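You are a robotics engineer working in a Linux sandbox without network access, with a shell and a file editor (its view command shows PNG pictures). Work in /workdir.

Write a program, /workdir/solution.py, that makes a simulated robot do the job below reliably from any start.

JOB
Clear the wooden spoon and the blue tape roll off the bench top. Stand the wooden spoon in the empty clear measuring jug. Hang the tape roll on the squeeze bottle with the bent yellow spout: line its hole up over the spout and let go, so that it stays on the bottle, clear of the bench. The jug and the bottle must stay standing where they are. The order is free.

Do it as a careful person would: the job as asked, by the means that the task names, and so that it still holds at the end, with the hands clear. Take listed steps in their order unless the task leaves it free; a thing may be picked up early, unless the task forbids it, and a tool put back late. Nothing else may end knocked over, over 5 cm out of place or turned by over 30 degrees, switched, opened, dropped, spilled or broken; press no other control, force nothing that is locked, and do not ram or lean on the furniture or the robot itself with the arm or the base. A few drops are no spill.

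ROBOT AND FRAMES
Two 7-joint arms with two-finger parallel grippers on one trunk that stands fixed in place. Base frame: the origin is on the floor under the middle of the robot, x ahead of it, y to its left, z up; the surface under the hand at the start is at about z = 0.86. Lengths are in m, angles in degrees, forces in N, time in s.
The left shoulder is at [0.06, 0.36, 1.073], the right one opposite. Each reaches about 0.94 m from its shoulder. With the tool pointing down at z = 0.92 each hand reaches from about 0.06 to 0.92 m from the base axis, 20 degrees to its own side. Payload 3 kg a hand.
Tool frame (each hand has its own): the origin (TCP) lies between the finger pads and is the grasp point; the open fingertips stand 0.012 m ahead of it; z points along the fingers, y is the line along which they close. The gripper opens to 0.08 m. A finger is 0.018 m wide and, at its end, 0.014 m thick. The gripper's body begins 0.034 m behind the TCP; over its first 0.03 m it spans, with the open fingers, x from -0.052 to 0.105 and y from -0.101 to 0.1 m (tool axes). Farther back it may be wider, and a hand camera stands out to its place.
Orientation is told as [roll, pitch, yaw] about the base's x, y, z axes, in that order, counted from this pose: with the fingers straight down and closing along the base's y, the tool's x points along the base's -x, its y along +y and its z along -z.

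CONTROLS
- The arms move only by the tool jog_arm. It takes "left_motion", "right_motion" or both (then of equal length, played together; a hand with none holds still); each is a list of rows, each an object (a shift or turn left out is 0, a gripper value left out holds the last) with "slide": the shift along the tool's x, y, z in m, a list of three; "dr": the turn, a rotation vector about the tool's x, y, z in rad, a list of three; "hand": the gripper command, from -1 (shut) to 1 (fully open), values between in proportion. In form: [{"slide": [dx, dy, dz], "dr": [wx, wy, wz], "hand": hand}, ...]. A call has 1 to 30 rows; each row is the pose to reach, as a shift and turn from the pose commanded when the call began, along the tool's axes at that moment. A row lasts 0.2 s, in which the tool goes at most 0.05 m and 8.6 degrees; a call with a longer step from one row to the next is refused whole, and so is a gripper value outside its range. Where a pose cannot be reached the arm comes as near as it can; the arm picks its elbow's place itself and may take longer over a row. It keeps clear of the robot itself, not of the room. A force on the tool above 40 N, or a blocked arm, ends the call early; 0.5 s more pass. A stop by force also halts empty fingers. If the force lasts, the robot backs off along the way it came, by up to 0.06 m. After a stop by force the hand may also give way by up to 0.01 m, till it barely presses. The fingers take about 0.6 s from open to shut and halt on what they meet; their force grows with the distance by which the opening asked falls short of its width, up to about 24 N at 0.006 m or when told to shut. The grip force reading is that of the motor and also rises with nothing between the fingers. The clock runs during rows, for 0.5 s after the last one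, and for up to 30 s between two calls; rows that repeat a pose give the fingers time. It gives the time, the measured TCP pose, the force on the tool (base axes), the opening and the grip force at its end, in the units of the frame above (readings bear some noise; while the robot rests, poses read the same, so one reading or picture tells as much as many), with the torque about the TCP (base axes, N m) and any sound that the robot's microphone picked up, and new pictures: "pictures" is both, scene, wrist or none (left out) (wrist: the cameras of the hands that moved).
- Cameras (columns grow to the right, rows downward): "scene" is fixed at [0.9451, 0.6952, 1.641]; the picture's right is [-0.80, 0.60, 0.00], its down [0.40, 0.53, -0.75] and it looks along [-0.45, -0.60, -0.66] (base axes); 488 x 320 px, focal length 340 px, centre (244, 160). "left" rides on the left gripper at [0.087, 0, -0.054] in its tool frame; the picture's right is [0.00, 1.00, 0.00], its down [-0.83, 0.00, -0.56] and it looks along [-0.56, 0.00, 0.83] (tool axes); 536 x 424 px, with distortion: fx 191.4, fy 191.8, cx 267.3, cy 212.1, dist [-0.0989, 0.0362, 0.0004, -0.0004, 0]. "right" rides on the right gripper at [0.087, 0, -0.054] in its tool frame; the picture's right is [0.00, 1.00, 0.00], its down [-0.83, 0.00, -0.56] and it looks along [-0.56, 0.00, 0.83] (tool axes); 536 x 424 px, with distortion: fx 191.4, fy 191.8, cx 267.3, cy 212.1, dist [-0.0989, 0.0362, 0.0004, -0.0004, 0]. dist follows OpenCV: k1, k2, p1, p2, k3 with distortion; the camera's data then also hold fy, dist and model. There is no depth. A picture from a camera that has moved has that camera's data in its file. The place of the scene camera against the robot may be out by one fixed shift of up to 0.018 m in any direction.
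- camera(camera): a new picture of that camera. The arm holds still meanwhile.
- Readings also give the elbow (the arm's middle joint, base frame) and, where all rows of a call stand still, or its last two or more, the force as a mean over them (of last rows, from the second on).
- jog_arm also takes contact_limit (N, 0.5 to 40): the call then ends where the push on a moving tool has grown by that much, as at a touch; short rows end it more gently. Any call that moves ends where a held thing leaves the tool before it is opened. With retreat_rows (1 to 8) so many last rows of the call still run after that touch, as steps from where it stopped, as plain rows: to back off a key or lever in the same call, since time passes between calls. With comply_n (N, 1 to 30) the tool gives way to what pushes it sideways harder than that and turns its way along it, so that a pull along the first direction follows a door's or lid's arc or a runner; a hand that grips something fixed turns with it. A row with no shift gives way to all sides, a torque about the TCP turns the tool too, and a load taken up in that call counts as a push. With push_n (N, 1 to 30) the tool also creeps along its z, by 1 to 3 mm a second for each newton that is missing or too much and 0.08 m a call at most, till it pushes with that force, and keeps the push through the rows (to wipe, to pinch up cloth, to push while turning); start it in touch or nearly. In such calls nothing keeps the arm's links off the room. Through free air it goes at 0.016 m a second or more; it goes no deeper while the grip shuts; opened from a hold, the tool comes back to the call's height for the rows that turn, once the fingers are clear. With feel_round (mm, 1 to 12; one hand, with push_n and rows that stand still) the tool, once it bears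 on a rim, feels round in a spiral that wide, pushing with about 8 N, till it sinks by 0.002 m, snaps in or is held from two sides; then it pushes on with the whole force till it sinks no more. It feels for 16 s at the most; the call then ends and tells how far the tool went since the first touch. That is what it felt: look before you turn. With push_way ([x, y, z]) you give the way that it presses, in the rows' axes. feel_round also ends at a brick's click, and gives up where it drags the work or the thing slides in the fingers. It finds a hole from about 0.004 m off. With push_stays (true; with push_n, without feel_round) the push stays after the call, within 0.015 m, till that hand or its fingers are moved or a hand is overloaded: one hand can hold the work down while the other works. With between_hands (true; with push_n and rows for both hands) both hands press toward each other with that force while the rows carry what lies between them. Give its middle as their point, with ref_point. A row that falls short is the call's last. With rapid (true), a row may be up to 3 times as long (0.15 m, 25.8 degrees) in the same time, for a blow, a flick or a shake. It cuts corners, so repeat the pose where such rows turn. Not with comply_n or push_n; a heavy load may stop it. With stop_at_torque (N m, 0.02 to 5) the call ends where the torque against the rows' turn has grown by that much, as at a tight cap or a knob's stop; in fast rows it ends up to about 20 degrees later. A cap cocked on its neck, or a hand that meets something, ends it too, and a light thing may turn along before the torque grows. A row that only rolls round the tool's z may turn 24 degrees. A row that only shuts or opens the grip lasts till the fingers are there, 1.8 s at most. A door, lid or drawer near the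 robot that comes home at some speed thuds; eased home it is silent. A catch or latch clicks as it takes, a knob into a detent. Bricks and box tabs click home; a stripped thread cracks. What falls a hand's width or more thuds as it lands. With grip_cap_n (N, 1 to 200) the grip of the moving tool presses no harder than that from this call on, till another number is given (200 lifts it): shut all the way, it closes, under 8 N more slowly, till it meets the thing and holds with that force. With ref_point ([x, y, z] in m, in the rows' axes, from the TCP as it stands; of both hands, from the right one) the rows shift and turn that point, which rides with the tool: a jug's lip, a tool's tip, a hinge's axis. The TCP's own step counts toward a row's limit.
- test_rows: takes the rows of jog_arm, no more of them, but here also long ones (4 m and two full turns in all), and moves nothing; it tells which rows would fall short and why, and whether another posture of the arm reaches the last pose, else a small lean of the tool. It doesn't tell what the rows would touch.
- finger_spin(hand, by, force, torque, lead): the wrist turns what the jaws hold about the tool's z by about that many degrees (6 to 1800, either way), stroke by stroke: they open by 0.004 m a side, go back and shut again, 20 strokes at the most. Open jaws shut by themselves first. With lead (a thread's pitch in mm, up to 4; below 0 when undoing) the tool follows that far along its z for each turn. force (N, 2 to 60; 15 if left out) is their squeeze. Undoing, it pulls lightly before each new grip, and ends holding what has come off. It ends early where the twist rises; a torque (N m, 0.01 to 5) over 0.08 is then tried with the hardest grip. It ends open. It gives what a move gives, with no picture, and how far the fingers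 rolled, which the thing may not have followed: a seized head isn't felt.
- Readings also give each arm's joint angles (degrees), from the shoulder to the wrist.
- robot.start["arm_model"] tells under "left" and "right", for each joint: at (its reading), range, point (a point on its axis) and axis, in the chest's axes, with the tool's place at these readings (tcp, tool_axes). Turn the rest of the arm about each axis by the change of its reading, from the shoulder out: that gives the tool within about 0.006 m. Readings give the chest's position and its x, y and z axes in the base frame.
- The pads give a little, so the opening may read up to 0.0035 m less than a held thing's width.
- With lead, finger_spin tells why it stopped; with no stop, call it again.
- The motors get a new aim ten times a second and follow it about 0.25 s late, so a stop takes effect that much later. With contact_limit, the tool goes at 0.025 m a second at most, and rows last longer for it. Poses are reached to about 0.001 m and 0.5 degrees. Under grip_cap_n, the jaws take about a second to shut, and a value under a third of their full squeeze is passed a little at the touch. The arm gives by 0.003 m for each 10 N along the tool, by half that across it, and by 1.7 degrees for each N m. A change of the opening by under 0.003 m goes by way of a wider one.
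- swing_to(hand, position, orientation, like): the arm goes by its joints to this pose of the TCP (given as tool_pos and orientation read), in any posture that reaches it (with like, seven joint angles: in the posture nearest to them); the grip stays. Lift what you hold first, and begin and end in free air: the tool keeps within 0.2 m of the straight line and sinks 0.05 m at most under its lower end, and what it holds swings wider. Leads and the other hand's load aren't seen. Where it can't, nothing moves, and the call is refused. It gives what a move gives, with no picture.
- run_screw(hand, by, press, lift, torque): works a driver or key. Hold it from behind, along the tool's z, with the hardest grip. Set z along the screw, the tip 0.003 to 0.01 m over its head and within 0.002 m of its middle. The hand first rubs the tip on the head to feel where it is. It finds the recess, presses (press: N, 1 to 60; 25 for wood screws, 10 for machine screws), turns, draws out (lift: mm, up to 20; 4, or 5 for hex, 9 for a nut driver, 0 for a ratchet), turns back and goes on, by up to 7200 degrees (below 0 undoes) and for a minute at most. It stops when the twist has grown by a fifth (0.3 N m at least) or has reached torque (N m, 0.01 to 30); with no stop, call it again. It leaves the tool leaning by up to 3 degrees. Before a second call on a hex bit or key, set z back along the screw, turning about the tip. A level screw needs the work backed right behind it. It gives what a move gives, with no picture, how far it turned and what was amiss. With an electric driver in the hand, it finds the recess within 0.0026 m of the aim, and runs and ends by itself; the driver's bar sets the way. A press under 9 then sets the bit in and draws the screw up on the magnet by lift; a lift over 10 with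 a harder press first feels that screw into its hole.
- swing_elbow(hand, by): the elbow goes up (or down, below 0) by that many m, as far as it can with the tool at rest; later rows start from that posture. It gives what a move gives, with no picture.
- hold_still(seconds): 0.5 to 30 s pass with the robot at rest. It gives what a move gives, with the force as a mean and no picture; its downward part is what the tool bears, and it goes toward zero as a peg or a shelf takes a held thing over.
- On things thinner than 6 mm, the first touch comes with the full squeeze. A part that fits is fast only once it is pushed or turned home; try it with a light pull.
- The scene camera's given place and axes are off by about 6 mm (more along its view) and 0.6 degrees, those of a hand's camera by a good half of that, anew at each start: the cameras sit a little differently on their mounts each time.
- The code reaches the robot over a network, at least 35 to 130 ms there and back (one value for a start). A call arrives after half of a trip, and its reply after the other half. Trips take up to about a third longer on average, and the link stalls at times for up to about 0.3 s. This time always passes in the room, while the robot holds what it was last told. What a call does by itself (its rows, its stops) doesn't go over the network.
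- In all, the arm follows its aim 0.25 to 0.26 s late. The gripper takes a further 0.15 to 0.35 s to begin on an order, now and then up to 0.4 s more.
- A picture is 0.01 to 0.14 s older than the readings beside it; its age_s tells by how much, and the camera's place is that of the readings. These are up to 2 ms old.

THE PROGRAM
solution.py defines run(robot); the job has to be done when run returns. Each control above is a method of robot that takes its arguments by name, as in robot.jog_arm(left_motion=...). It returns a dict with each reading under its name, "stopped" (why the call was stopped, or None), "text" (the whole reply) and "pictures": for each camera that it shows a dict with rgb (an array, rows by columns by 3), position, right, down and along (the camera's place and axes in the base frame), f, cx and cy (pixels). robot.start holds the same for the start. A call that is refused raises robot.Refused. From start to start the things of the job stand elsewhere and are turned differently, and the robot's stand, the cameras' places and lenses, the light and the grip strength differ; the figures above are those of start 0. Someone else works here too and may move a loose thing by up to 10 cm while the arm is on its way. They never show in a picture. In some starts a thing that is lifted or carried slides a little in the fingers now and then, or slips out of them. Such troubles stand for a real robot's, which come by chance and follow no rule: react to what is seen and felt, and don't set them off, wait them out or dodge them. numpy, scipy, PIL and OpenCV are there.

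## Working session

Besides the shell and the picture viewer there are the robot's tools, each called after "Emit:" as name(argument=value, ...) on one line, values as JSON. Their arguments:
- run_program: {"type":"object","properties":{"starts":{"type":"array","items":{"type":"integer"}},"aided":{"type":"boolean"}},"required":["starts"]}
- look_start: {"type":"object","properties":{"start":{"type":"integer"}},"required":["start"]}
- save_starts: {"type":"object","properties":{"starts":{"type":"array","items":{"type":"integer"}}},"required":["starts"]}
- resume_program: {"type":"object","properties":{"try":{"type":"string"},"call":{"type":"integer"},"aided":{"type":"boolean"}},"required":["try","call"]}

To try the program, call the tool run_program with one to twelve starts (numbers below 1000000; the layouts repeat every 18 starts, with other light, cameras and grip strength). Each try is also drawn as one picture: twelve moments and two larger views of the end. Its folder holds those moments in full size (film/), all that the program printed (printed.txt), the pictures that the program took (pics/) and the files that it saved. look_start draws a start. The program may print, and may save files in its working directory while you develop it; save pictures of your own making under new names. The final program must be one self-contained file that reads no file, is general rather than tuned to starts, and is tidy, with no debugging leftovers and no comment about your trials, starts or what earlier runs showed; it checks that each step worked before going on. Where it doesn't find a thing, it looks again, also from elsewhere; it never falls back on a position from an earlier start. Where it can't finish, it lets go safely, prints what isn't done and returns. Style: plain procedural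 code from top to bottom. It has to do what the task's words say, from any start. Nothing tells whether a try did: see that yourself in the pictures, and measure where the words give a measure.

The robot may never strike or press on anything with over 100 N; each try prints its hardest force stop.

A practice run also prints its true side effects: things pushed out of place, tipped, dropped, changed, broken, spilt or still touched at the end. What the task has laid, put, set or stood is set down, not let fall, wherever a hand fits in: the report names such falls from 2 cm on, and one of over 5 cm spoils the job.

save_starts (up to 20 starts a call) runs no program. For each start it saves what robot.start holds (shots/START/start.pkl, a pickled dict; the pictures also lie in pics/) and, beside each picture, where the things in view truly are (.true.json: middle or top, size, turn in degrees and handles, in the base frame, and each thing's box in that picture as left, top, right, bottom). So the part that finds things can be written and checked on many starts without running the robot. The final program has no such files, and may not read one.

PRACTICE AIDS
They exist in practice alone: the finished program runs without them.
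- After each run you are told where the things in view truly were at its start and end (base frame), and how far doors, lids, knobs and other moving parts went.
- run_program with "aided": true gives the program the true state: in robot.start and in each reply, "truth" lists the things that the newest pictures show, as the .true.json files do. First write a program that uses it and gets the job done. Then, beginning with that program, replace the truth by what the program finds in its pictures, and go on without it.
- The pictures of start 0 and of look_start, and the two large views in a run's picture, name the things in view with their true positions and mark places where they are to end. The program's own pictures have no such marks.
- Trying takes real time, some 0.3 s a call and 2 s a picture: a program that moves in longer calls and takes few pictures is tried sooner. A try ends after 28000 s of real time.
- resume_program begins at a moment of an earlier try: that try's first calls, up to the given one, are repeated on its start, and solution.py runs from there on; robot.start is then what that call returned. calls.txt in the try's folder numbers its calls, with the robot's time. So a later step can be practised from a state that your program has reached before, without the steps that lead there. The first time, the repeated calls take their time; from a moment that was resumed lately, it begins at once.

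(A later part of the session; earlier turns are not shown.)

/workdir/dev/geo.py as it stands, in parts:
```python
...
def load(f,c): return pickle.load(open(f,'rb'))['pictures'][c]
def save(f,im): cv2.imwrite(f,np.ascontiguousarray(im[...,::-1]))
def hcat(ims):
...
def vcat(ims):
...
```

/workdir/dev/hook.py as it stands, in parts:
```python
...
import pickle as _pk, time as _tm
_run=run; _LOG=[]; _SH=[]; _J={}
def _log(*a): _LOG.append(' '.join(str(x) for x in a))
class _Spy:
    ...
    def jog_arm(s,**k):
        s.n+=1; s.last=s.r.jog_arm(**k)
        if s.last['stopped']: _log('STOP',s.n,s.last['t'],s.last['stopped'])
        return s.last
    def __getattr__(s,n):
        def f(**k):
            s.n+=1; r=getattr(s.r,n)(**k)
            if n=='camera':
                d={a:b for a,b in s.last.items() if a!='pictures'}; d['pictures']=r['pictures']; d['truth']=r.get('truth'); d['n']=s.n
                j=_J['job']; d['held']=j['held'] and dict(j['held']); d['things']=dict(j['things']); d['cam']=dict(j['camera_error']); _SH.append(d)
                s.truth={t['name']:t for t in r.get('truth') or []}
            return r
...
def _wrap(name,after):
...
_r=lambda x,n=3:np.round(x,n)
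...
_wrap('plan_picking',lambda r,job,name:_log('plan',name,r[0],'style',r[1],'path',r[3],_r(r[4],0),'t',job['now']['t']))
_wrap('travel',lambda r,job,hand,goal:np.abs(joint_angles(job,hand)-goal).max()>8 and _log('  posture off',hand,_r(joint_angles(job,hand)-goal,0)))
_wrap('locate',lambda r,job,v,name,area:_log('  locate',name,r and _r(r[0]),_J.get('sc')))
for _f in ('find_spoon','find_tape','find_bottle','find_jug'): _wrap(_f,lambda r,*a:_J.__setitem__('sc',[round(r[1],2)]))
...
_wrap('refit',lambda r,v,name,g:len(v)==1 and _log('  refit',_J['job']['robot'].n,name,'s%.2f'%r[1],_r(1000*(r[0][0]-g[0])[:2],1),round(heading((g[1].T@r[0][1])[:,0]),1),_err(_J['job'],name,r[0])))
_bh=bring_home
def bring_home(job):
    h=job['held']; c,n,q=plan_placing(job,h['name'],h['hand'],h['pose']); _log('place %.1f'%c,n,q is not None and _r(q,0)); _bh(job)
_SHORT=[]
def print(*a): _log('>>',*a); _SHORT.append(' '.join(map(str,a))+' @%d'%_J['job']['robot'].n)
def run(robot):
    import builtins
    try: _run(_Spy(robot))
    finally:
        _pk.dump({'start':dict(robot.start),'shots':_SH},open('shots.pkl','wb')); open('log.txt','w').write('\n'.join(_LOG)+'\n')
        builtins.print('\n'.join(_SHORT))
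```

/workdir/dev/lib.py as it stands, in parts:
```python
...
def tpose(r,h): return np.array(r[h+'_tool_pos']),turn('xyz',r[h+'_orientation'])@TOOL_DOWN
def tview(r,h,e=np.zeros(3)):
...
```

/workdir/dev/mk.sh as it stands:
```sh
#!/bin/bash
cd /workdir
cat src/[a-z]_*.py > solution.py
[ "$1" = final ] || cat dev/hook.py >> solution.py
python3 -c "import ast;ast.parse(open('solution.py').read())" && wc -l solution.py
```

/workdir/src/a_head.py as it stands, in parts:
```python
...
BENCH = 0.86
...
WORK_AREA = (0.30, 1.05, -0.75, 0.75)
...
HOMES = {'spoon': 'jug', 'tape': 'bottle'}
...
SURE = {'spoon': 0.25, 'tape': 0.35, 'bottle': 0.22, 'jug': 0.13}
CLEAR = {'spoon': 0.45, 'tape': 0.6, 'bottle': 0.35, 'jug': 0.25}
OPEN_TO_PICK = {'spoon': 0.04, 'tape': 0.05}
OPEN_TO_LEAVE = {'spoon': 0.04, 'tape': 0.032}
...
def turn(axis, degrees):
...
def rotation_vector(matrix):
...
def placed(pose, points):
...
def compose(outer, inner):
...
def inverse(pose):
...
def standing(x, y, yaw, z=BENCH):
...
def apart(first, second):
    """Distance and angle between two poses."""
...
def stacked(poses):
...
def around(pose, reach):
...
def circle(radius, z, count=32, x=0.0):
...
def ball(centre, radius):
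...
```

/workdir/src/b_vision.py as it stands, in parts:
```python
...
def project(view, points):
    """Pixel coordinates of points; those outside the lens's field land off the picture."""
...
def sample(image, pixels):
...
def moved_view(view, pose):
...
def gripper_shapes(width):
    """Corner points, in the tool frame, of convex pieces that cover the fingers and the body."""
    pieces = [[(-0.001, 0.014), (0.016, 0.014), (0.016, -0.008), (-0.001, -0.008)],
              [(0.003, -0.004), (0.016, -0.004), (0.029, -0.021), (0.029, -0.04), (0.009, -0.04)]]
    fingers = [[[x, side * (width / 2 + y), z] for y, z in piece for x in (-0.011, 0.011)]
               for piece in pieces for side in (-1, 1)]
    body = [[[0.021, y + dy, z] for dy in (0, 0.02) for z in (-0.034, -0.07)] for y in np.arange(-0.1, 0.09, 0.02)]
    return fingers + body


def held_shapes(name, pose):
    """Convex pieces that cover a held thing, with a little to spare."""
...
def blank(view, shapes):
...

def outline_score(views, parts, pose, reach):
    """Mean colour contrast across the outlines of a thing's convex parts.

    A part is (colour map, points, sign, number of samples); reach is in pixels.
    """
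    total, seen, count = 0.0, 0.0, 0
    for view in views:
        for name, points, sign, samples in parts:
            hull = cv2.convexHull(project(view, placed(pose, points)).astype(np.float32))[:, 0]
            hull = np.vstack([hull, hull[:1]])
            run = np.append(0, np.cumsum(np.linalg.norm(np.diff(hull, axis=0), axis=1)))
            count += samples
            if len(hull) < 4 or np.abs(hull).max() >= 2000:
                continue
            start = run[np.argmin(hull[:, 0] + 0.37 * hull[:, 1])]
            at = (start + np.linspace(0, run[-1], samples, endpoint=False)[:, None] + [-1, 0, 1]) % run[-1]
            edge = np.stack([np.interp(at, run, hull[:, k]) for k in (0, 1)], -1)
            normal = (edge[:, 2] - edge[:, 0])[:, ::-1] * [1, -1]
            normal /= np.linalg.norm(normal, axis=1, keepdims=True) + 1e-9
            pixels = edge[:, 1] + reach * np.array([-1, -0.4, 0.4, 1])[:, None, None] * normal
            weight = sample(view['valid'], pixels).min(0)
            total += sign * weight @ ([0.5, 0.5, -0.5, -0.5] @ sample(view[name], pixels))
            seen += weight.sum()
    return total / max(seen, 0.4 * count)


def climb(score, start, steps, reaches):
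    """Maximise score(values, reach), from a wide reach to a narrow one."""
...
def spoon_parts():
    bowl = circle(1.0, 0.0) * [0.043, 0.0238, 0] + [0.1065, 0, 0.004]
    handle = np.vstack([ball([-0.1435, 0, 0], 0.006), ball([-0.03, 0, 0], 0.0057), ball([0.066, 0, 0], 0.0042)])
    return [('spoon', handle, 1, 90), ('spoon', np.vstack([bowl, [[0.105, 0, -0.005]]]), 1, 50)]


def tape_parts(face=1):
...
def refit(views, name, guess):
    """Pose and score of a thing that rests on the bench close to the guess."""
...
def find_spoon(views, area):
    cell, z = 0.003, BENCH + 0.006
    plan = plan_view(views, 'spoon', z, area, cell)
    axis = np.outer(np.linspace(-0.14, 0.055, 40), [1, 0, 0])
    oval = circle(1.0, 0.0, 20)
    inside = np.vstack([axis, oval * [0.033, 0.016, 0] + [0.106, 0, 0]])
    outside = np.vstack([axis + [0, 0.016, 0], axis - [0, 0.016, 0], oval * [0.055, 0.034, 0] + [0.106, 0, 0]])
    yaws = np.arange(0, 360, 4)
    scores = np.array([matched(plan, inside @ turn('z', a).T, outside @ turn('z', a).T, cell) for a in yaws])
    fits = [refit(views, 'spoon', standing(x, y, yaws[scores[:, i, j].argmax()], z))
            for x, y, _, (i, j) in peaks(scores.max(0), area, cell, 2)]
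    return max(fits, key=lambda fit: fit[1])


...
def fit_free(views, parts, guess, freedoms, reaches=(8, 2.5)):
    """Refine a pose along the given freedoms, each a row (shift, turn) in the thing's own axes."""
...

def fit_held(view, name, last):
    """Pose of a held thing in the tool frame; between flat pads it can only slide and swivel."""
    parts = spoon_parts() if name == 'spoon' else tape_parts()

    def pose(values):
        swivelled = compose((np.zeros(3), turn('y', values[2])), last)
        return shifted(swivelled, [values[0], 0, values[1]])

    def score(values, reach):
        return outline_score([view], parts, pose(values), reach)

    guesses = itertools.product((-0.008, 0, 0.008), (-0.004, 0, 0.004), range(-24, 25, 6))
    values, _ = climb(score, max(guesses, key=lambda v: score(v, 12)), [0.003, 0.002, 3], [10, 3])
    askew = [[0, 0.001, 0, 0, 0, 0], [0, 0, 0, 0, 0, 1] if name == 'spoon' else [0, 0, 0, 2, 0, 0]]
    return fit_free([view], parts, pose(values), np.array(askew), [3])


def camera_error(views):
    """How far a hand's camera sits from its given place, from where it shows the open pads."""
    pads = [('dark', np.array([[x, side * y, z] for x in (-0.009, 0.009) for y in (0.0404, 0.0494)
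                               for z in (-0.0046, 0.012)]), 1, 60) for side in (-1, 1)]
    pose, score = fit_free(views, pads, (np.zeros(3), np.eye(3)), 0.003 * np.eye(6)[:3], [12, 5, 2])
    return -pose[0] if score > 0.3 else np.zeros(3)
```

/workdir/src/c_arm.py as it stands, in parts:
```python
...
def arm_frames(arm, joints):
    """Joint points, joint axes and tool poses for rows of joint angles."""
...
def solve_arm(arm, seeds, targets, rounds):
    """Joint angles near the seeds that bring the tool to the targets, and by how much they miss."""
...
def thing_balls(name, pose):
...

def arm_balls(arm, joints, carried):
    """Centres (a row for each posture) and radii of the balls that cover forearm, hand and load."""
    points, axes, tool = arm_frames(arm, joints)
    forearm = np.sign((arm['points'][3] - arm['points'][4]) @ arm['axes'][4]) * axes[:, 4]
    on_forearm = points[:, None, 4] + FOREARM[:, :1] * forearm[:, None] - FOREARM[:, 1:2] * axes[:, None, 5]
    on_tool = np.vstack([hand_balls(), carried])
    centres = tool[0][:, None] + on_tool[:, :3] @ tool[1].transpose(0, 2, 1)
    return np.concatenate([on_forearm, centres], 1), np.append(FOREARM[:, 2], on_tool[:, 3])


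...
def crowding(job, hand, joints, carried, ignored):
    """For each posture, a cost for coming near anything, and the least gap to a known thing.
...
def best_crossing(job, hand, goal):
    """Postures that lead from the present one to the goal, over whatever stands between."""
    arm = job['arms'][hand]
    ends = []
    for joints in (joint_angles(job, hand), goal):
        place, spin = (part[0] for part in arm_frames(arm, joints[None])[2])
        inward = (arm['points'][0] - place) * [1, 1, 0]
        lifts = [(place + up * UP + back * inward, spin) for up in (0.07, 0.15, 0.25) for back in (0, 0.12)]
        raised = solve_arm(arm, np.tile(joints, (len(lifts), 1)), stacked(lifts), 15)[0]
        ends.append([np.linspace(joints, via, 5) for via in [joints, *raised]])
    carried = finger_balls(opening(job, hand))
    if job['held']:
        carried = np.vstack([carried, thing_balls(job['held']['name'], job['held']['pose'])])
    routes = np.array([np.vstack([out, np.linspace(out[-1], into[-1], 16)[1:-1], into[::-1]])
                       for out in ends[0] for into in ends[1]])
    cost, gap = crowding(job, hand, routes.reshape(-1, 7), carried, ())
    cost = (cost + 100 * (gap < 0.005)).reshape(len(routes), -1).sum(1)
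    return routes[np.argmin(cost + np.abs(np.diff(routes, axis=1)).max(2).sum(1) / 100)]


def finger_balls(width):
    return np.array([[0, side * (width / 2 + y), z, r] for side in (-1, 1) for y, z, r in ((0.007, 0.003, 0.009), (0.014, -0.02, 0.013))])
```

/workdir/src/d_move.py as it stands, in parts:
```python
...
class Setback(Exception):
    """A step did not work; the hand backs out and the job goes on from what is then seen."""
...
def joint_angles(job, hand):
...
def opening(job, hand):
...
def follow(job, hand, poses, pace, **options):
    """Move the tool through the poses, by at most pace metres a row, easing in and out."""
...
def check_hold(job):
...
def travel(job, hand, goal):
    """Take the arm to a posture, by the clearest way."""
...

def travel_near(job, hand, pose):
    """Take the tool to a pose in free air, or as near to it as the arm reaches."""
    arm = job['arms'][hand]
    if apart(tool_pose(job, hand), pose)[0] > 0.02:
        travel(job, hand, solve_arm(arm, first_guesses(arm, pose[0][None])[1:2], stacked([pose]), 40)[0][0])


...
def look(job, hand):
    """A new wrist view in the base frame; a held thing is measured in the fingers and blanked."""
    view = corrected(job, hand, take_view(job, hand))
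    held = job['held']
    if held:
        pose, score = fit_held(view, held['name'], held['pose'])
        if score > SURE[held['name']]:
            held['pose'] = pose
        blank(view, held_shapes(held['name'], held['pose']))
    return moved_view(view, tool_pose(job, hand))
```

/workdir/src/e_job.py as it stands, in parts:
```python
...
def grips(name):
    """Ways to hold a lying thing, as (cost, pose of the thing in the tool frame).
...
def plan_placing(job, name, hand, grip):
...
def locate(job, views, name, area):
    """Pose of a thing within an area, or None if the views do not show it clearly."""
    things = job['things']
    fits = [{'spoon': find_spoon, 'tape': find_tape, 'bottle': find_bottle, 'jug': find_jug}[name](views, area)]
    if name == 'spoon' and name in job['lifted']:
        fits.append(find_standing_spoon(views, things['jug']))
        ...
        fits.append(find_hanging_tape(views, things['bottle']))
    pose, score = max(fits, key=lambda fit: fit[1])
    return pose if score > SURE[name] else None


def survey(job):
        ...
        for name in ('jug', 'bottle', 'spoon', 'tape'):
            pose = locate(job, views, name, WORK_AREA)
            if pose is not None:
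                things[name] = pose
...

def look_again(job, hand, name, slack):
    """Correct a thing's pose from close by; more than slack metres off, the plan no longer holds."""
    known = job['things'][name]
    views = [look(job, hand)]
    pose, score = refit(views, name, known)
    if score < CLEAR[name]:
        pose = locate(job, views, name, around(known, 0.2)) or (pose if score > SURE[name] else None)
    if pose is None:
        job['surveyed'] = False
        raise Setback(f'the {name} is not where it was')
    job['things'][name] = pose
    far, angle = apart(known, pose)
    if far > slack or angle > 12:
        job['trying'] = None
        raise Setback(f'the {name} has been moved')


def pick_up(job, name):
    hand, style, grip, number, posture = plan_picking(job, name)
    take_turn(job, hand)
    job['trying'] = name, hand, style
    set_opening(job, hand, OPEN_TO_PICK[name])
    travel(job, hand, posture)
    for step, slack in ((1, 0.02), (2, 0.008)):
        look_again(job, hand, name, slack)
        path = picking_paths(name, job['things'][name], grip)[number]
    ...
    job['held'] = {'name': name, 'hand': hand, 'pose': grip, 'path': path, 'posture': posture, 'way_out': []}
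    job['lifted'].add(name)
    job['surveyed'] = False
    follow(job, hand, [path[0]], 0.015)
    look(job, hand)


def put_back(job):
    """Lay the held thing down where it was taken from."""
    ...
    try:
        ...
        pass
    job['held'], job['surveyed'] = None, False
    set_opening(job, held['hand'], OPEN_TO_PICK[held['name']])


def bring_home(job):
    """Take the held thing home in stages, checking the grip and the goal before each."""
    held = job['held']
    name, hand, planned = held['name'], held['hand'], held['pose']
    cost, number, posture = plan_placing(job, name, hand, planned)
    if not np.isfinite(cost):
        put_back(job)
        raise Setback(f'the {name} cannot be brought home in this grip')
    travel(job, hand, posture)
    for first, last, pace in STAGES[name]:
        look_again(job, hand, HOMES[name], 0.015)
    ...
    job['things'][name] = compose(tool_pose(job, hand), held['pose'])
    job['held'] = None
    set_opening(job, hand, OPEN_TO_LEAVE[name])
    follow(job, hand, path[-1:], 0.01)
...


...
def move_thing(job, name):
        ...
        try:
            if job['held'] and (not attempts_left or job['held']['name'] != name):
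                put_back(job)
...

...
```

View /workdir/dev/a.png

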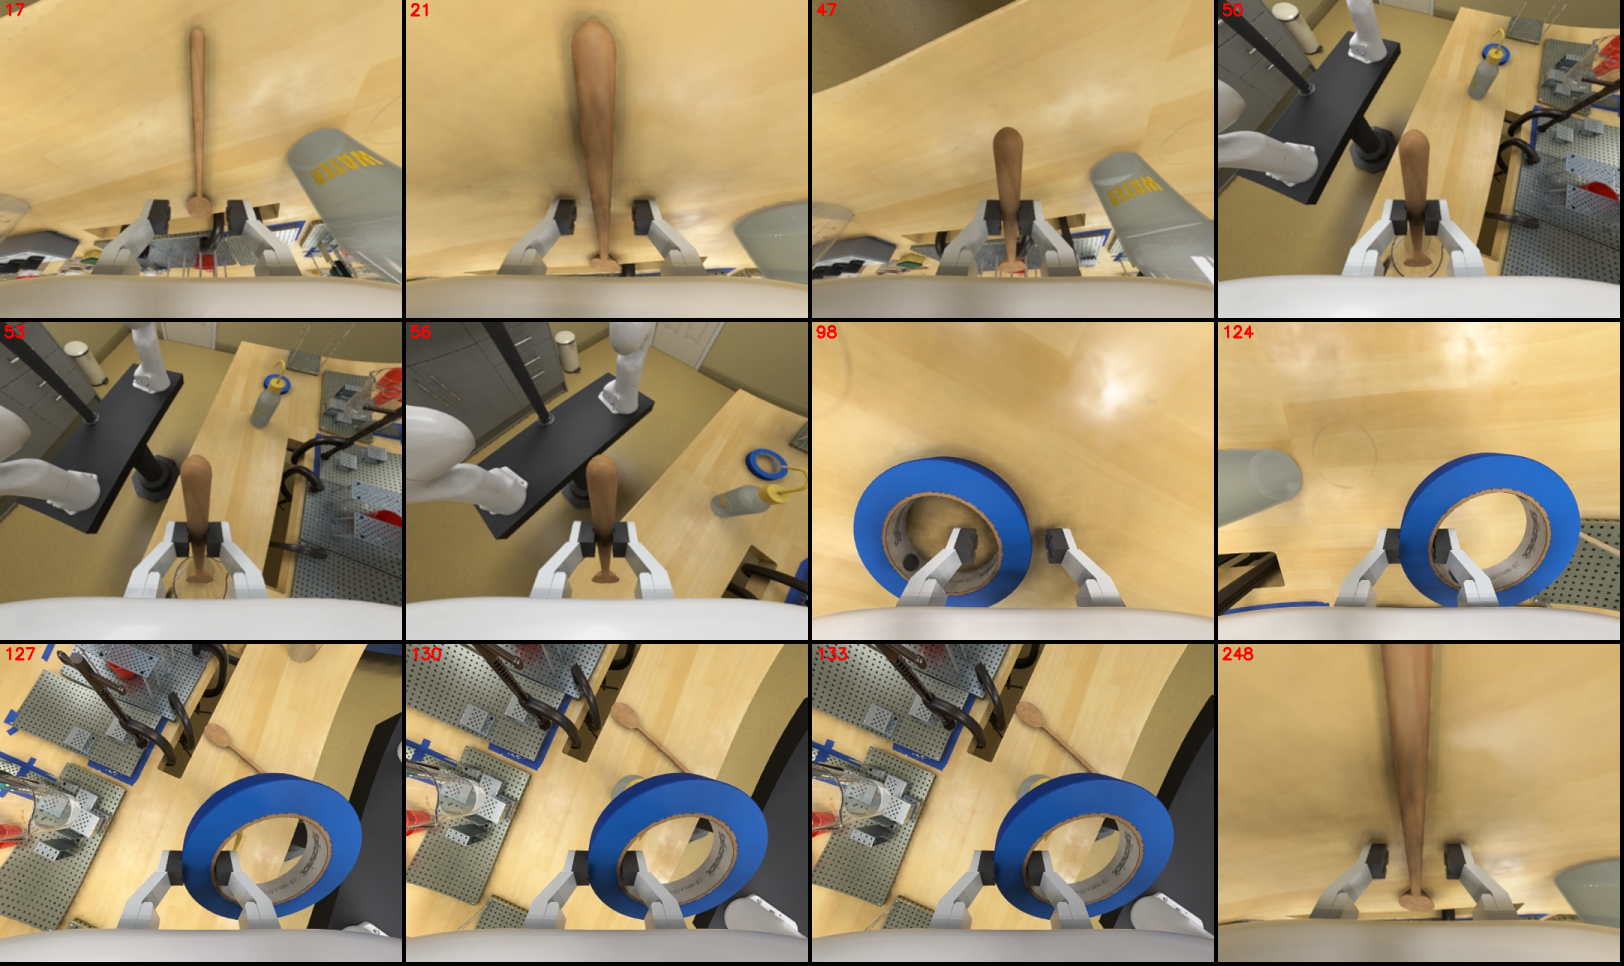

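```bash
cd /workdir && cat >> dev/lib.py <<'EOF'
def shots(run): return pickle.load(open(f'runs/{run}/shots.pkl','rb'))['shots']
def shot(run,n): return [d for d in shots(run) if d['n']>=n][0]
def local_view(d):
    h=list(d['pictures'])[0]; v=tview(d,h,d['cam'].get(h,np.zeros(3))); return moved_view(v,inverse(tpose(d,h))),tpose(d,h)
def zoom(v,name,items,box,k=4):
    """items: (parts,pose,colour)"""
    src=v['rgb'] if name=='rgb' else np.repeat((255*v[name]).astype(np.uint8)[...,None],3,-1)
    src=(src*(0.6+0.4*v['valid'][...,None])).astype(np.uint8)
    im=cv2.resize(np.ascontiguousarray(src[box[2]:box[3],box[0]:box[1]]),None,fx=k,fy=k,interpolation=cv2.INTER_CUBIC)
    for parts,pose,col in items:
        for n,P,s,_ in parts:
            h=cv2.convexHull(((project(v,placed(pose,P))-[box[0],box[2]]+.5)*k-.5).astype(np.float32)); cv2.polylines(im,[np.round(h*16).astype(np.int32)],True,col,1,cv2.LINE_AA,4)
    return im
NAMES={'spoon':'wooden spoon','tape':'masking tape roll','bottle':'wash bottle','jug':'cloudy measuring jug'}
def true_of(d,name): return {t['name']:t for t in d['truth'] or []}.get(NAMES[name])
EOF
cat > dev/t9.py <<'EOF'
from lib import *
ims=[]
for n in (47,50,56):
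    d=shot('013_start3',n); v,T=local_view(d); t=true_of(d,'spoon'); print(t, placed(inverse(T),t['centre']))
    p,s=fit_held(v,'spoon',d['held']['pose']); print(p[0],p[1][:,0],s)
    for nm in('rgb','spoon'): ims.append(zoom(v,nm,[(spoon_parts(),p,(255,0,0))],(215,315,150,380)))
save('dev/a.png',hcat(ims[:4]))
EOF
python3 dev/t9.py
```

```text
{'name': 'wooden spoon', 'centre': [0.638, -0.003, 0.955], 'size': [0.299, 0.048, 0.016], 'yaw': -18.0, 'tilt': 12, 'foot_top_z': [0.939, 0.971], 'handles': [[0.581, 0.015, 0.955]]} [-0.086  0.     0.02 ]
[-0.084  0.001  0.022] [-0.989  0.003  0.15 ] 0.5476150152881316
{'name': 'wooden spoon', 'centre': [0.599, -0.367, 1.134], 'size': [0.299, 0.048, 0.016], 'yaw': -70.0, 'tilt': 63, 'foot_top_z': [0.996, 1.272], 'handles': [[0.59, -0.34, 1.186]]} [-0.085 -0.001  0.023]
[-0.084  0.     0.012] [-0.995  0.002  0.1  ] 0.7152565467722559
{'name': 'wooden spoon', 'centre': [0.469, -0.188, 1.126], 'size': [0.299, 0.048, 0.016], 'yaw': -47.0, 'tilt': 67, 'foot_top_z': [0.984, 1.268], 'handles': [[0.452, -0.17, 1.18]]} [-0.085 -0.     0.026]
[-0.082  0.004  0.01 ] [-0.991  0.03   0.132] 0.6075205171411664
```

View /workdir/dev/a.png

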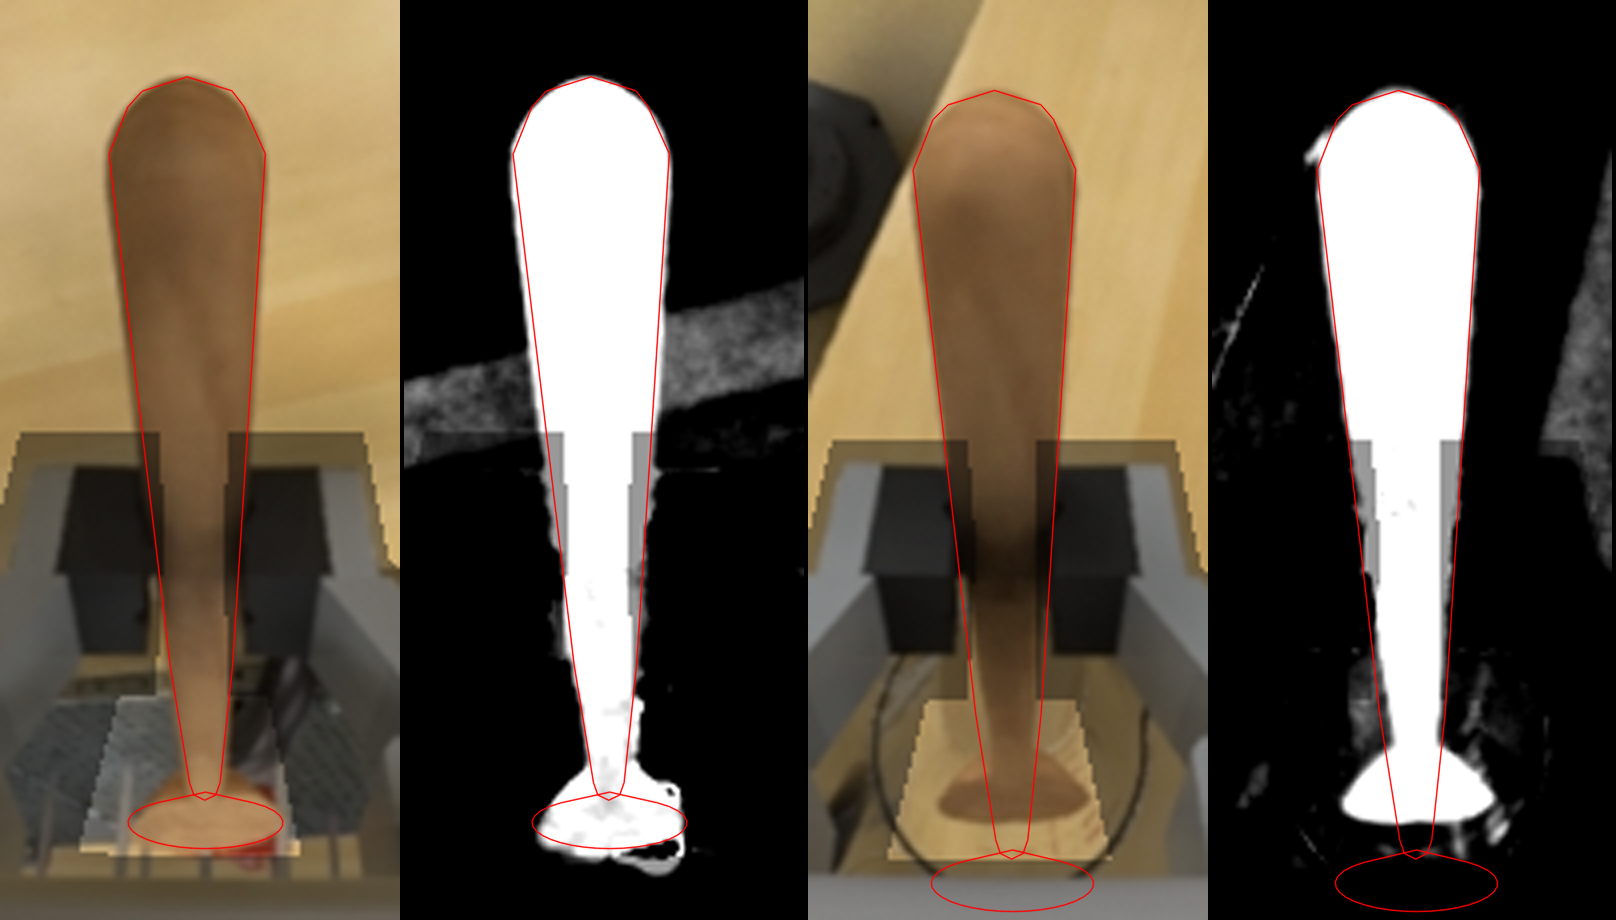

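```bash
cd /workdir && cat > dev/t9.py <<'EOF'
from lib import *
def parts(v):
    zr,slope,deep,a,b,cx,r0,r1,r2,z2=v
    bowl=np.vstack([circle(np.cos(t),0,24)*[a,b,0]+[cx,0,zr-deep*np.sin(t)] for t in (0,0.5,1.0,1.4)]); bowl[:,2]+=slope*(bowl[:,0]-cx)
    handle=np.vstack([ball([-0.1495+r0,0,0],r0),ball([-0.03,0,z2*0.55],r1),ball([0.066,0,z2],r2)])
    return [('spoon',handle,1,90),('spoon',bowl,1,50)]
D=[d for d in shots('013_start3') if d['n'] in (17,19,21,40,42,44,244,246,248)]
V=[]
for d in D:
    v,T=local_view(d); t=true_of(d,'spoon'); v=moved_view(v,T); P=standing(*t['centre'][:2],t['yaw'],BENCH+.006)
    P,s=fit_free([v],spoon_parts(),P,np.array([[0,.002,0,0,0,0],[0,0,0,0,0,1]]))
    V.append(moved_view(v,inverse(P)))
I=(np.zeros(3),np.eye(3))
x0=[0.006,0,0.011,0.043,0.0238,0.1065,0.006,0.0057,0.0042,0.0]
x,s=climb(lambda x,r:outline_score(V,parts(x),I,r),x0,[.002,.03,.002,.002,.001,.002,.0005,.0005,.0005,.001],[4,3,2.5]); print(x*1000,s,outline_score(V,spoon_parts(),I,2.5))
ims=[]
for v in V[0:3]+V[7:9]:
    c=project(v,np.array([.1,0,0])).astype(int); ims.append(zoom(v,'rgb',[(parts(x),I,(255,0,0)),(spoon_parts(),I,(0,0,255))],(c[0]-30,c[0]+30,c[1]-50,c[1]+25),5))
c=shots('013_start3'); 
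ims2=[]
for d in [d for d in c if d['n'] in(7,8,9,10,11,12,13,14,29,31)][:5]:
    t=true_of(d,'spoon')
    if not t: continue
    h=list(d['pictures'])[0]; v=tview(d,h,c[-1]['cam'][h]); P=standing(*t['centre'][:2],t['yaw'],BENCH+.006); q=project(v,placed(P,[.1,0,0])).astype(int)
    ims2.append(zoom(v,'rgb',[(parts(x),P,(255,0,0))],(q[0]-30,q[0]+30,q[1]-40,q[1]+35),5))
save('dev/a.png',vcat([hcat(ims),hcat(ims2)]))
EOF
python3 dev/t9.py
```

```text
[  5.679 -15.694  18.626  47.629  23.407 102.987   6.545   6.707   6.794  -9.654] 0.5884371108692674 0.48096418818803605
```

View /workdir/dev/a.png

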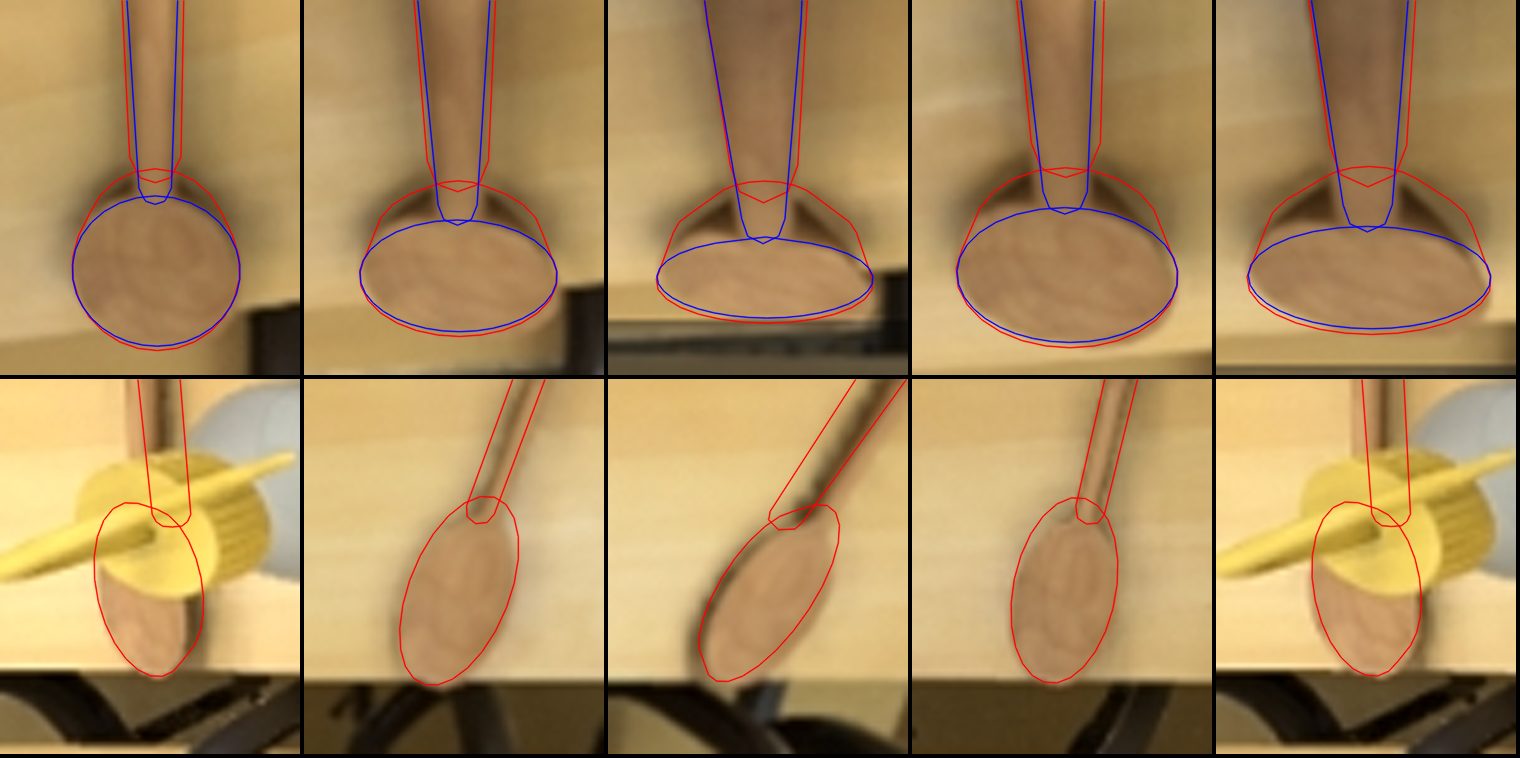

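```bash
cd /workdir && python3 - <<'EOF'
def sub(f,*pairs):
    s=open(f).read()
    for a,b in pairs:
        assert a in s,(f,a)
        s=s.replace(a,b)
    open(f,'w').write(s)
open('dev/ed.py','w').write('''def sub(f,*pairs):
    s=open(f).read()
    for a,b in pairs:
        assert a in s,(f,a)
        s=s.replace(a,b)
    open(f,'w').write(s)
def swap(f,start,end,text):
    s=open(f).read(); a=s.index(start); b=s.index(end,a) if end else len(s)
    open(f,'w').write(s[:a]+text+s[b:])
''')
exec(open('dev/ed.py').read())
sub('src/b_vision.py',
("""    bowl = circle(1.0, 0.0) * [0.043, 0.0238, 0] + [0.1065, 0, 0.004]
""","""    bowl = np.vstack([circle(1.0, 0.0) * [0.044, 0.0238, 0] + [0.1055, 0, 0.005],
                      circle(1.0, 0.0) * [0.034, 0.012, 0] + [0.102, 0, -0.004]])
"""),
("('spoon', np.vstack([bowl, [[0.105, 0, -0.005]]]), 1, 50)]","('spoon', bowl, 1, 50)]"),
("""    pieces = [[(-0.001, 0.014), (0.016, 0.014), (0.016, -0.008), (-0.001, -0.008)],
              [(0.003, -0.004), (0.016, -0.004), (0.029, -0.021), (0.029, -0.04), (0.009, -0.04)]]""",
"""    pieces = [[(0, 0.013), (0.015, 0.013), (0.015, -0.006), (0, -0.006)],
              [(0.007, -0.004), (0.016, -0.004), (0.029, -0.021), (0.029, -0.04), (0.013, -0.04)]]"""),
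("for x in (-0.011, 0.011)]","for x in (-0.0105, 0.0105)]"),
("def outline_score(views, parts, pose, reach):","def outline_score(views, parts, pose, reach, least=0.4):"),
("reach is in pixels.\n","reach is in pixels. Hidden\n    stretches are left out of the mean, as long as the least share of the outline shows.\n"),
("max(seen, 0.4 * count)","max(seen, least * count)"))
swap('src/b_vision.py','def fit_held','def camera_error','''def fit_held(view, name, last):
    """Pose of a held thing in the tool frame; between flat pads it can only slide and swivel."""
    parts = spoon_parts() if name == 'spoon' else tape_parts()

    def pose(values):
        along, deeper, swivel, aside, askew = values
        change = [along, aside, deeper], turn('z' if name == 'spoon' else 'x', askew)
        return compose((np.zeros(3), turn('y', swivel)), compose(last, change))

    def score(values, reach):
        doubt = (values[1] / 0.02) ** 2 if name == 'spoon' else 0
        return outline_score([view], parts, pose(values), reach, least=1) - doubt

    slides = np.arange(-0.03, 0.031, 0.01) if name == 'spoon' else (-0.008, 0, 0.008)
    guesses = [(along, 0, swivel, 0, 0) for along in slides for swivel in range(-36, 37, 3)]
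    values, _ = climb(score, max(guesses, key=lambda v: score(v, 10)), [0.004, 0.002, 2, 0.001, 1], [8, 3])
    return pose(values), outline_score([view], parts, pose(values), 3)


''')
sub('src/c_arm.py',
("""    carried = finger_balls(opening(job, hand))
    if job['held']:
        carried = np.vstack([carried, thing_balls(job['held']['name'], job['held']['pose'])])
""",""),
("crowding(job, hand, routes.reshape(-1, 7), carried, ())","crowding(job, hand, routes.reshape(-1, 7), load_balls(job, hand), ())"))
swap('src/c_arm.py','def finger_balls',None,'''def viewing_posture(job, hand, posture, name):
    """A posture near the given one from which the camera sees a thing past the fingers' load."""
    arm, view = job['arms'][hand], job['held']['view']
    place, spin = (part[0] for part in arm_frames(arm, posture[None])[2])
    shifts = np.vstack([circle(reach, 0.02, 12) for reach in (0.07, 0.11, 0.15)])
    joints = solve_arm(arm, np.tile(posture, (len(shifts), 1)), stacked([(place + s, spin) for s in shifts]), 20)[0]
    points = thing_balls(name, job['things'][name])[:, :3]
    room = np.minimum(ndimage.distance_transform_edt(np.pad(view['valid'][20:-20, 20:-20], 20)) / 30, 1)
    shown = [sample(room, project(view, placed(inverse(tool), points))).mean()
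             for tool in zip(*arm_frames(arm, joints)[2])]
    cost = crowding(job, hand, joints, load_balls(job, hand), ())[0]
    return joints[np.argmax(shown - 0.1 * cost - 0.5 * np.linalg.norm(shifts, axis=1))]
''')
sub('src/c_arm.py',('def arm_balls(','''def load_balls(job, hand):
    """The fingers and what they hold, as balls in the tool frame."""
    fingers = [[0, side * (opening(job, hand) / 2 + y), z, radius]
               for side in (-1, 1) for y, z, radius in ((0.007, 0.003, 0.009), (0.014, -0.02, 0.013))]
    held = job['held']
    return np.vstack([fingers, thing_balls(held['name'], held['pose'])]) if held else np.array(fingers)


def arm_balls('''))
sub('src/d_move.py',
("        job['held'] = None\n","        job['held'], job['surveyed'] = None, False\n"),
("def travel_near(",'''def settle_elbow(job, hand, posture):
    """The arm places its elbow itself; put it where the plan has found room for it."""
    if np.abs(joint_angles(job, hand) - posture).max() > 12:
        job['now'] = job['robot'].swing_to(hand=hand, position=job['now'][hand + '_tool_pos'],
                                           orientation=job['now'][hand + '_orientation'], like=posture.tolist())
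        check_hold(job)


def travel_near('''),
("        blank(view, held_shapes(held['name'], held['pose']))\n","        blank(view, held_shapes(held['name'], held['pose']))\n        held['view'] = view\n"))
swap('src/e_job.py','def look_again','def pick_up','''def look_again(job, hand, name, slack):
    """Correct a thing's pose from close by; more than slack metres off, the plan no longer holds."""
    known = job['things'][name]
    views = [look(job, hand)]
    if sample(views[0]['valid'], project(views[0], thing_balls(name, known)[:, :3])).mean() < LEAST_SHOWN[name]:
        return
    pose, score = refit(views, name, known)
    if score < CLEAR[name]:
        found, better = locate(job, views, name, around(known, 0.2))
        if better > 1.3 * score:
            pose, score = found, better
    if score < SURE[name]:
        job['surveyed'] = False
        raise Setback(f'the {name} is not where it was')
    job['things'][name] = pose
    shift = placed(inverse(known), pose[0]) * [0.3 if name == 'spoon' else 1, 1, 1]
    if np.linalg.norm(shift) > slack or apart(known, pose)[1] > 12:
        job['trying'] = None
        raise Setback(f'the {name} has been moved')


''')
sub('src/e_job.py',
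('"""Pose of a thing within an area, or None if the views do not show it clearly."""','"""Pose and score of a thing within an area; once lifted, it may also be at its goal."""'),
("""    pose, score = max(fits, key=lambda fit: fit[1])
    return pose if score > SURE[name] else None""","    return max(fits, key=lambda fit: fit[1])"),
("""            pose = locate(job, views, name, WORK_AREA)
            if pose is not None:""","""            pose, score = locate(job, views, name, WORK_AREA)
            if score > SURE[name]:"""),
("    travel(job, hand, posture)\n    for step","    travel(job, hand, posture)\n    settle_elbow(job, hand, posture)\n    for step"),
("    job['lifted'].add(name)\n    job['surveyed'] = False\n","    job['lifted'].add(name)\n"),
("""    name, hand, planned = held['name'], held['hand'], held['pose']
    cost, number, posture = plan_placing(job, name, hand, planned)
    if not np.isfinite(cost):
        put_back(job)
        raise Setback(f'the {name} cannot be brought home in this grip')
    travel(job, hand, posture)
""","""    name, hand = held['name'], held['hand']
    look(job, hand)
    travel(job, hand, viewing_posture(job, hand, way_home(job)[1], HOMES[name]))
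    look_again(job, hand, HOMES[name], 0.02)
    number, posture = way_home(job)
    planned = held['pose']
    travel(job, hand, posture)
    settle_elbow(job, hand, posture)
"""),
("    follow(job, hand, [path[0]], 0.015)\n    look(job, hand)\n","    follow(job, hand, [path[0]], 0.015)\n"),
("def bring_home(",'''def way_home(job):
    """Path number and first posture for the held thing, as it now lies in the fingers."""
    held = job['held']
    cost, number, posture = plan_placing(job, held['name'], held['hand'], held['pose'])
    if not np.isfinite(cost):
        job['surveyed'] = False
        raise Setback(f"the {held['name']} cannot be brought home in this grip")
    return number, posture


def bring_home('''),
("if job['held'] and (not attempts_left or job['held']['name'] != name):","if job['held'] and not (attempts_left and job['surveyed'] and job['held']['name'] == name):"))
sub('src/a_head.py',("OPEN_TO_PICK =","LEAST_SHOWN = {'spoon': 0.2, 'tape': 0.2, 'bottle': 0.65, 'jug': 0.55}\nOPEN_TO_PICK ="))
sub('dev/hook.py',
("        if s.last['stopped']: _log('STOP',s.n,s.last['t'],s.last['stopped'])\n","""        if s.last['stopped']: _log('STOP',s.n,s.last['t'],s.last['stopped'])
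        h=[x for x in k if x.endswith('_motion')][0][:-7]; r=s.last
        _ALL.append('%d t%.1f %s %d %s %s F%s w%s g%s %s'%(s.n,r['t'],h[0],len(k[h+'_motion']),r[h+'_tool_pos'],r[h+'_orientation'],r[h+'_wrist_force'],r[h+'_gripper_width'],r[h+'_grasp_force'],r['text'].count('sound') and [l for l in r['text'].splitlines() if 'sound' in l]))
"""),
("_run=run;","_run=run; _ALL=[];"),
("            if n=='camera':","            if n=='swing_to': _log('  swing',s.n,'%.1fs'%(r['t']-s.last['t']),np.round(np.array(r[k['hand']+'_joint angles'])-k['like']),np.round(1000*(np.array(r[k['hand']+'_tool_pos'])-k['position']),1)); s.last=r\n            if n=='camera':"),
("d['held']=j['held'] and dict(j['held'])","d['held']=j['held'] and {a:b for a,b in j['held'].items() if a!='view'}"),
("r and _r(r[0]),_J.get('sc')","_r(r[0][0]),*_J.get('sc')"),
("open('log.txt','w')","open('all.txt','w').write('\\n'.join(_ALL)+'\\n'); open('log.txt','w')"),
("_wrap('travel',lambda r,job,hand,goal:np.abs(joint_angles(job,hand)-goal).max()>8 and _log('  posture off',hand,_r(joint_angles(job,hand)-goal,0)))\n",""))
swap('dev/hook.py','_bh=bring_home','_SHORT=[]',"_wrap('way_home',lambda r,job:_log('place',r[0],_r(r[1],0)))\n")
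EOF
cat > dev/t9.py <<'EOF'
from lib import *
for d in shots('013_start3'):
    if not d['held']: continue
    v,T=local_view(d); n=d['held']['name']; t=true_of(d,n)
    g=grips(n)[12 if n=='spoon' else 8][1]
    t0=time.time(); p,s=fit_held(v,n,g); print(d['n'],n,'s%.2f'%s,1000*(placed(p,[0,0,.002*(n=='spoon')])-placed(inverse(T),t['centre'])),np.degrees(rotation_vector(p[1]@g[1].T)),'%.2f'%(time.time()-t0))
EOF
python3 dev/t9.py; bash dev/mk.sh
```

```text
47 spoon s0.67 [ 3.408  1.54  -0.524] [-0.072  1.657 -0.464] 0.14
50 spoon s0.76 [ 4.09   1.115 -1.121] [-0.018  3.291 -0.106] 0.12
53 spoon s0.74 [ 3.969  0.525 -1.62 ] [-0.029  5.314 -0.154] 0.11
56 spoon s0.72 [ 4.624  0.726 -2.315] [-0.042  5.563 -0.223] 0.11
59 spoon s0.73 [ 4.776  1.325 -2.58 ] [-0.035  5.656 -0.184] 0.14
62 spoon s0.76 [ 4.846  1.457 -2.13 ] [-0.031  5.831 -0.159] 0.16
65 spoon s0.76 [ 5.311  1.425 -2.508] [-0.029  5.881 -0.152] 0.19
68 spoon s0.80 [ 4.33   1.535 -1.821] [-0.01  12.273 -0.039] 0.18
71 spoon s0.77 [ 4.943  1.392 -1.3  ] [-0.031 12.207 -0.124] 0.16
74 spoon s0.76 [ 4.432  0.69  -0.571] [ 0.001 12.15   0.005] 0.13
124 tape s0.98 [ 1.119 -0.366 -0.441] [-0.118 -0.161 -0.043] 0.16
127 tape s0.96 [ 2.181 -0.938  0.802] [0.366 7.536 0.107] 0.14
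130 tape s0.95 [ 2.124 -1.316  0.797] [0.426 7.244 0.125] 0.19
133 tape s0.95 [ 1.629 -1.258  0.272] [0.441 7.314 0.129] 0.15
136 tape s0.95 [ 2.133 -0.961  0.783] [0.425 7.368 0.124] 0.14
139 tape s0.95 [ 2.3   -1.18   0.536] [0.449 7.257 0.132] 0.13
142 tape s0.95 [ 1.457 -0.66   0.348] [0.447 7.273 0.131] 0.12
145 tape s0.95 [ 2.068 -1.395  0.697] [0.424 7.142 0.125] 0.14
148 tape s0.95 [ 1.657 -1.302  0.674] [0.457 7.122 0.135] 0.12
151 tape s0.95 [ 1.565 -0.61   0.491] [0.56  7.276 0.164] 0.20
179 spoon s0.39 [ 7.982  3.085 28.511] [-0.206  3.184 -1.22 ] 0.18
1089 solution.py
```

Emit:
run_program(starts=[3,0,4], aided=true)

```text
start 3: the program ran to its end; ended at 187 s after 88 calls; force stops 0; side effects: none; picture: runs/014_start3/film.png
truly, at the start (base frame, m): wooden spoon middle [0.636, -0.007, 0.868], turned -17.0 degrees; cloudy jug top [0.617, -0.42, 0.864], turned 50.0 degrees; masking tape roll middle [0.693, 0.394, 0.869], turned -100.0 degrees; wash bottle middle [0.65, 0.164, 0.965], turned -67.0 degrees; cloudy measuring jug middle [0.608, -0.43, 0.915], turned 50.0 degrees; upright clamp handle middle [0.907, 0.069, 1.062], slid to 0.0 (shut 0.0, open -0.043)
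truly, at the end (base frame, m): wooden spoon middle [0.6, -0.369, 0.983], turned -70.0 degrees; masking tape roll middle [0.651, 0.166, 1.004], turned 11.0 degrees; wash bottle middle [0.65, 0.164, 0.965], turned -67.0 degrees
truly, parts that move: upright clamp handle slides from 0 (shut) to -43 (open) mm: 0 at the start, 0 to 0 on the way, 0 at the end; upright clamp screw turns from 0 (shut) to 3700 (open) degrees: 7.3 at the start, 7.3 to 7.3 on the way, 7.3 at the end; upright clamp pad slides from -58 (shut) to 42 (open) mm: 0.1 at the start, 0.1 to 0.1 on the way, 0.1 at the end; dispenser trigger turns from 0 (shut) to 8 (open) degrees: -0 at the start, -0 to -0 on the way, -0 at the end; upper belt switch turns from -50 (shut) to 50 (open) degrees: 0 at the start, 0 to 0 on the way, 0 at the end; lower belt switch turns from -50 (shut) to 50 (open) degrees: 0 at the start, 0 to 0 on the way, 0 at the end; belt speed switch turns from -45 (shut) to 45 (open) degrees: -45 at the start, -45 to -45 on the way, -45 at the end; middle clamp screw turns from 0 (shut) to 3700 (open) degrees: 7.3 at the start, 7.3 to 7.3 on the way, 7.3 at the end
Done: the spoon is at the jug. @88
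Done: the tape is at the bottle. @88

start 0: the program ran to its end; ended at 176 s after 86 calls; force stops 0; side effects: none; picture: runs/014_start0/film.png
truly, at the start (base frame, m): wooden spoon middle [0.586, -0.191, 0.868], turned 11.0 degrees; cloudy jug top [0.621, -0.419, 0.864], turned -107.0 degrees; masking tape roll middle [0.638, 0.416, 0.869], turned -83.0 degrees; wash bottle middle [0.575, 0.171, 0.965], turned 80.0 degrees; cloudy measuring jug middle [0.625, -0.406, 0.915], turned -107.0 degrees; upright clamp handle middle [0.907, 0.069, 1.062], slid to 0.0 (shut 0.0, open -0.043)
truly, at the end (base frame, m): wooden spoon middle [0.594, -0.371, 0.983], turned -59.0 degrees; masking tape roll middle [0.573, 0.169, 1.004], turned 170.0 degrees; wash bottle middle [0.575, 0.171, 0.965], turned 79.0 degrees
truly, parts that move: upright clamp handle slides from 0 (shut) to -43 (open) mm: 0 at the start, 0 to 0 on the way, 0 at the end; upright clamp screw turns from 0 (shut) to 3700 (open) degrees: 7.3 at the start, 7.3 to 7.3 on the way, 7.3 at the end; upright clamp pad slides from -58 (shut) to 42 (open) mm: 0.1 at the start, 0.1 to 0.1 on the way, 0.1 at the end; dispenser trigger turns from 0 (shut) to 8 (open) degrees: -0 at the start, -0 to -0 on the way, -0 at the end; upper belt switch turns from -50 (shut) to 50 (open) degrees: 0 at the start, 0 to 0 on the way, 0 at the end; lower belt switch turns from -50 (shut) to 50 (open) degrees: 0 at the start, 0 to 0 on the way, 0 at the end; belt speed switch turns from -45 (shut) to 45 (open) degrees: -45 at the start, -45 to -45 on the way, -45 at the end; middle clamp screw turns from 0 (shut) to 3700 (open) degrees: 7.3 at the start, 7.3 to 7.3 on the way, 7.3 at the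 end
Done: the spoon is at the jug. @86
Done: the tape is at the bottle. @86

start 4: the program ran to its end; ended at 251 s after 125 calls; force stops 0; side effects: none; picture: runs/014_start4/film.png
truly, at the start (base frame, m): wooden spoon middle [0.717, -0.019, 0.868], turned -48.0 degrees; cloudy jug top [0.68, -0.431, 0.864], turned -31.0 degrees; masking tape roll middle [0.621, 0.449, 0.869], turned -155.0 degrees; wash bottle middle [0.57, 0.29, 0.965], turned 62.0 degrees; cloudy measuring jug middle [0.669, -0.424, 0.915], turned -31.0 degrees
truly, at the end (base frame, m): wooden spoon middle [0.658, -0.382, 0.983], turned -65.0 degrees; cloudy jug top [0.68, -0.431, 0.864], turned -31.0 degrees; masking tape roll middle [0.573, 0.288, 1.004], turned 100.0 degrees; wash bottle middle [0.57, 0.29, 0.965], turned 62.0 degrees
truly, parts that move: upright clamp handle slides from 0 (shut) to -43 (open) mm: 0 at the start, 0 to 0 on the way, 0 at the end; upright clamp screw turns from 0 (shut) to 3700 (open) degrees: 7.3 at the start, 7.3 to 7.3 on the way, 7.3 at the end; upper belt switch turns from -50 (shut) to 50 (open) degrees: 0 at the start, 0 to 0 on the way, 0 at the end; lower belt switch turns from -50 (shut) to 50 (open) degrees: 0 at the start, 0 to 0 on the way, 0 at the end; belt speed switch turns from -45 (shut) to 45 (open) degrees: -45 at the start, -45 to -45 on the way, -45 at the end; upright clamp pad slides from -58 (shut) to 42 (open) mm: 0.1 at the start, 0.1 to 0.1 on the way, 0.1 at the end; middle clamp screw turns from 0 (shut) to 3700 (open) degrees: 7.3 at the start, 7.3 to 7.3 on the way, 7.3 at the end; right clamp screw turns from 0 (shut) to 3700 (open) degrees: 7.3 at the start, 7.3 to 7.3 on the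 way, 7.3 at the end
Setback: the left hand ended 0.005 m short (out of reach) @39
Setback: the left hand ended 0.005 m short (out of reach) @47
Setback: the tape has been moved @64
Setback: the bottle has been moved @82
Setback: the bottle has been moved @86
Setback: the left hand ended 0.005 m short (out of reach) @106
Setback: the left hand ended 0.006 m short (out of reach) @112
Done: the spoon is at the jug. @125
Done: the tape is at the bottle. @125
```

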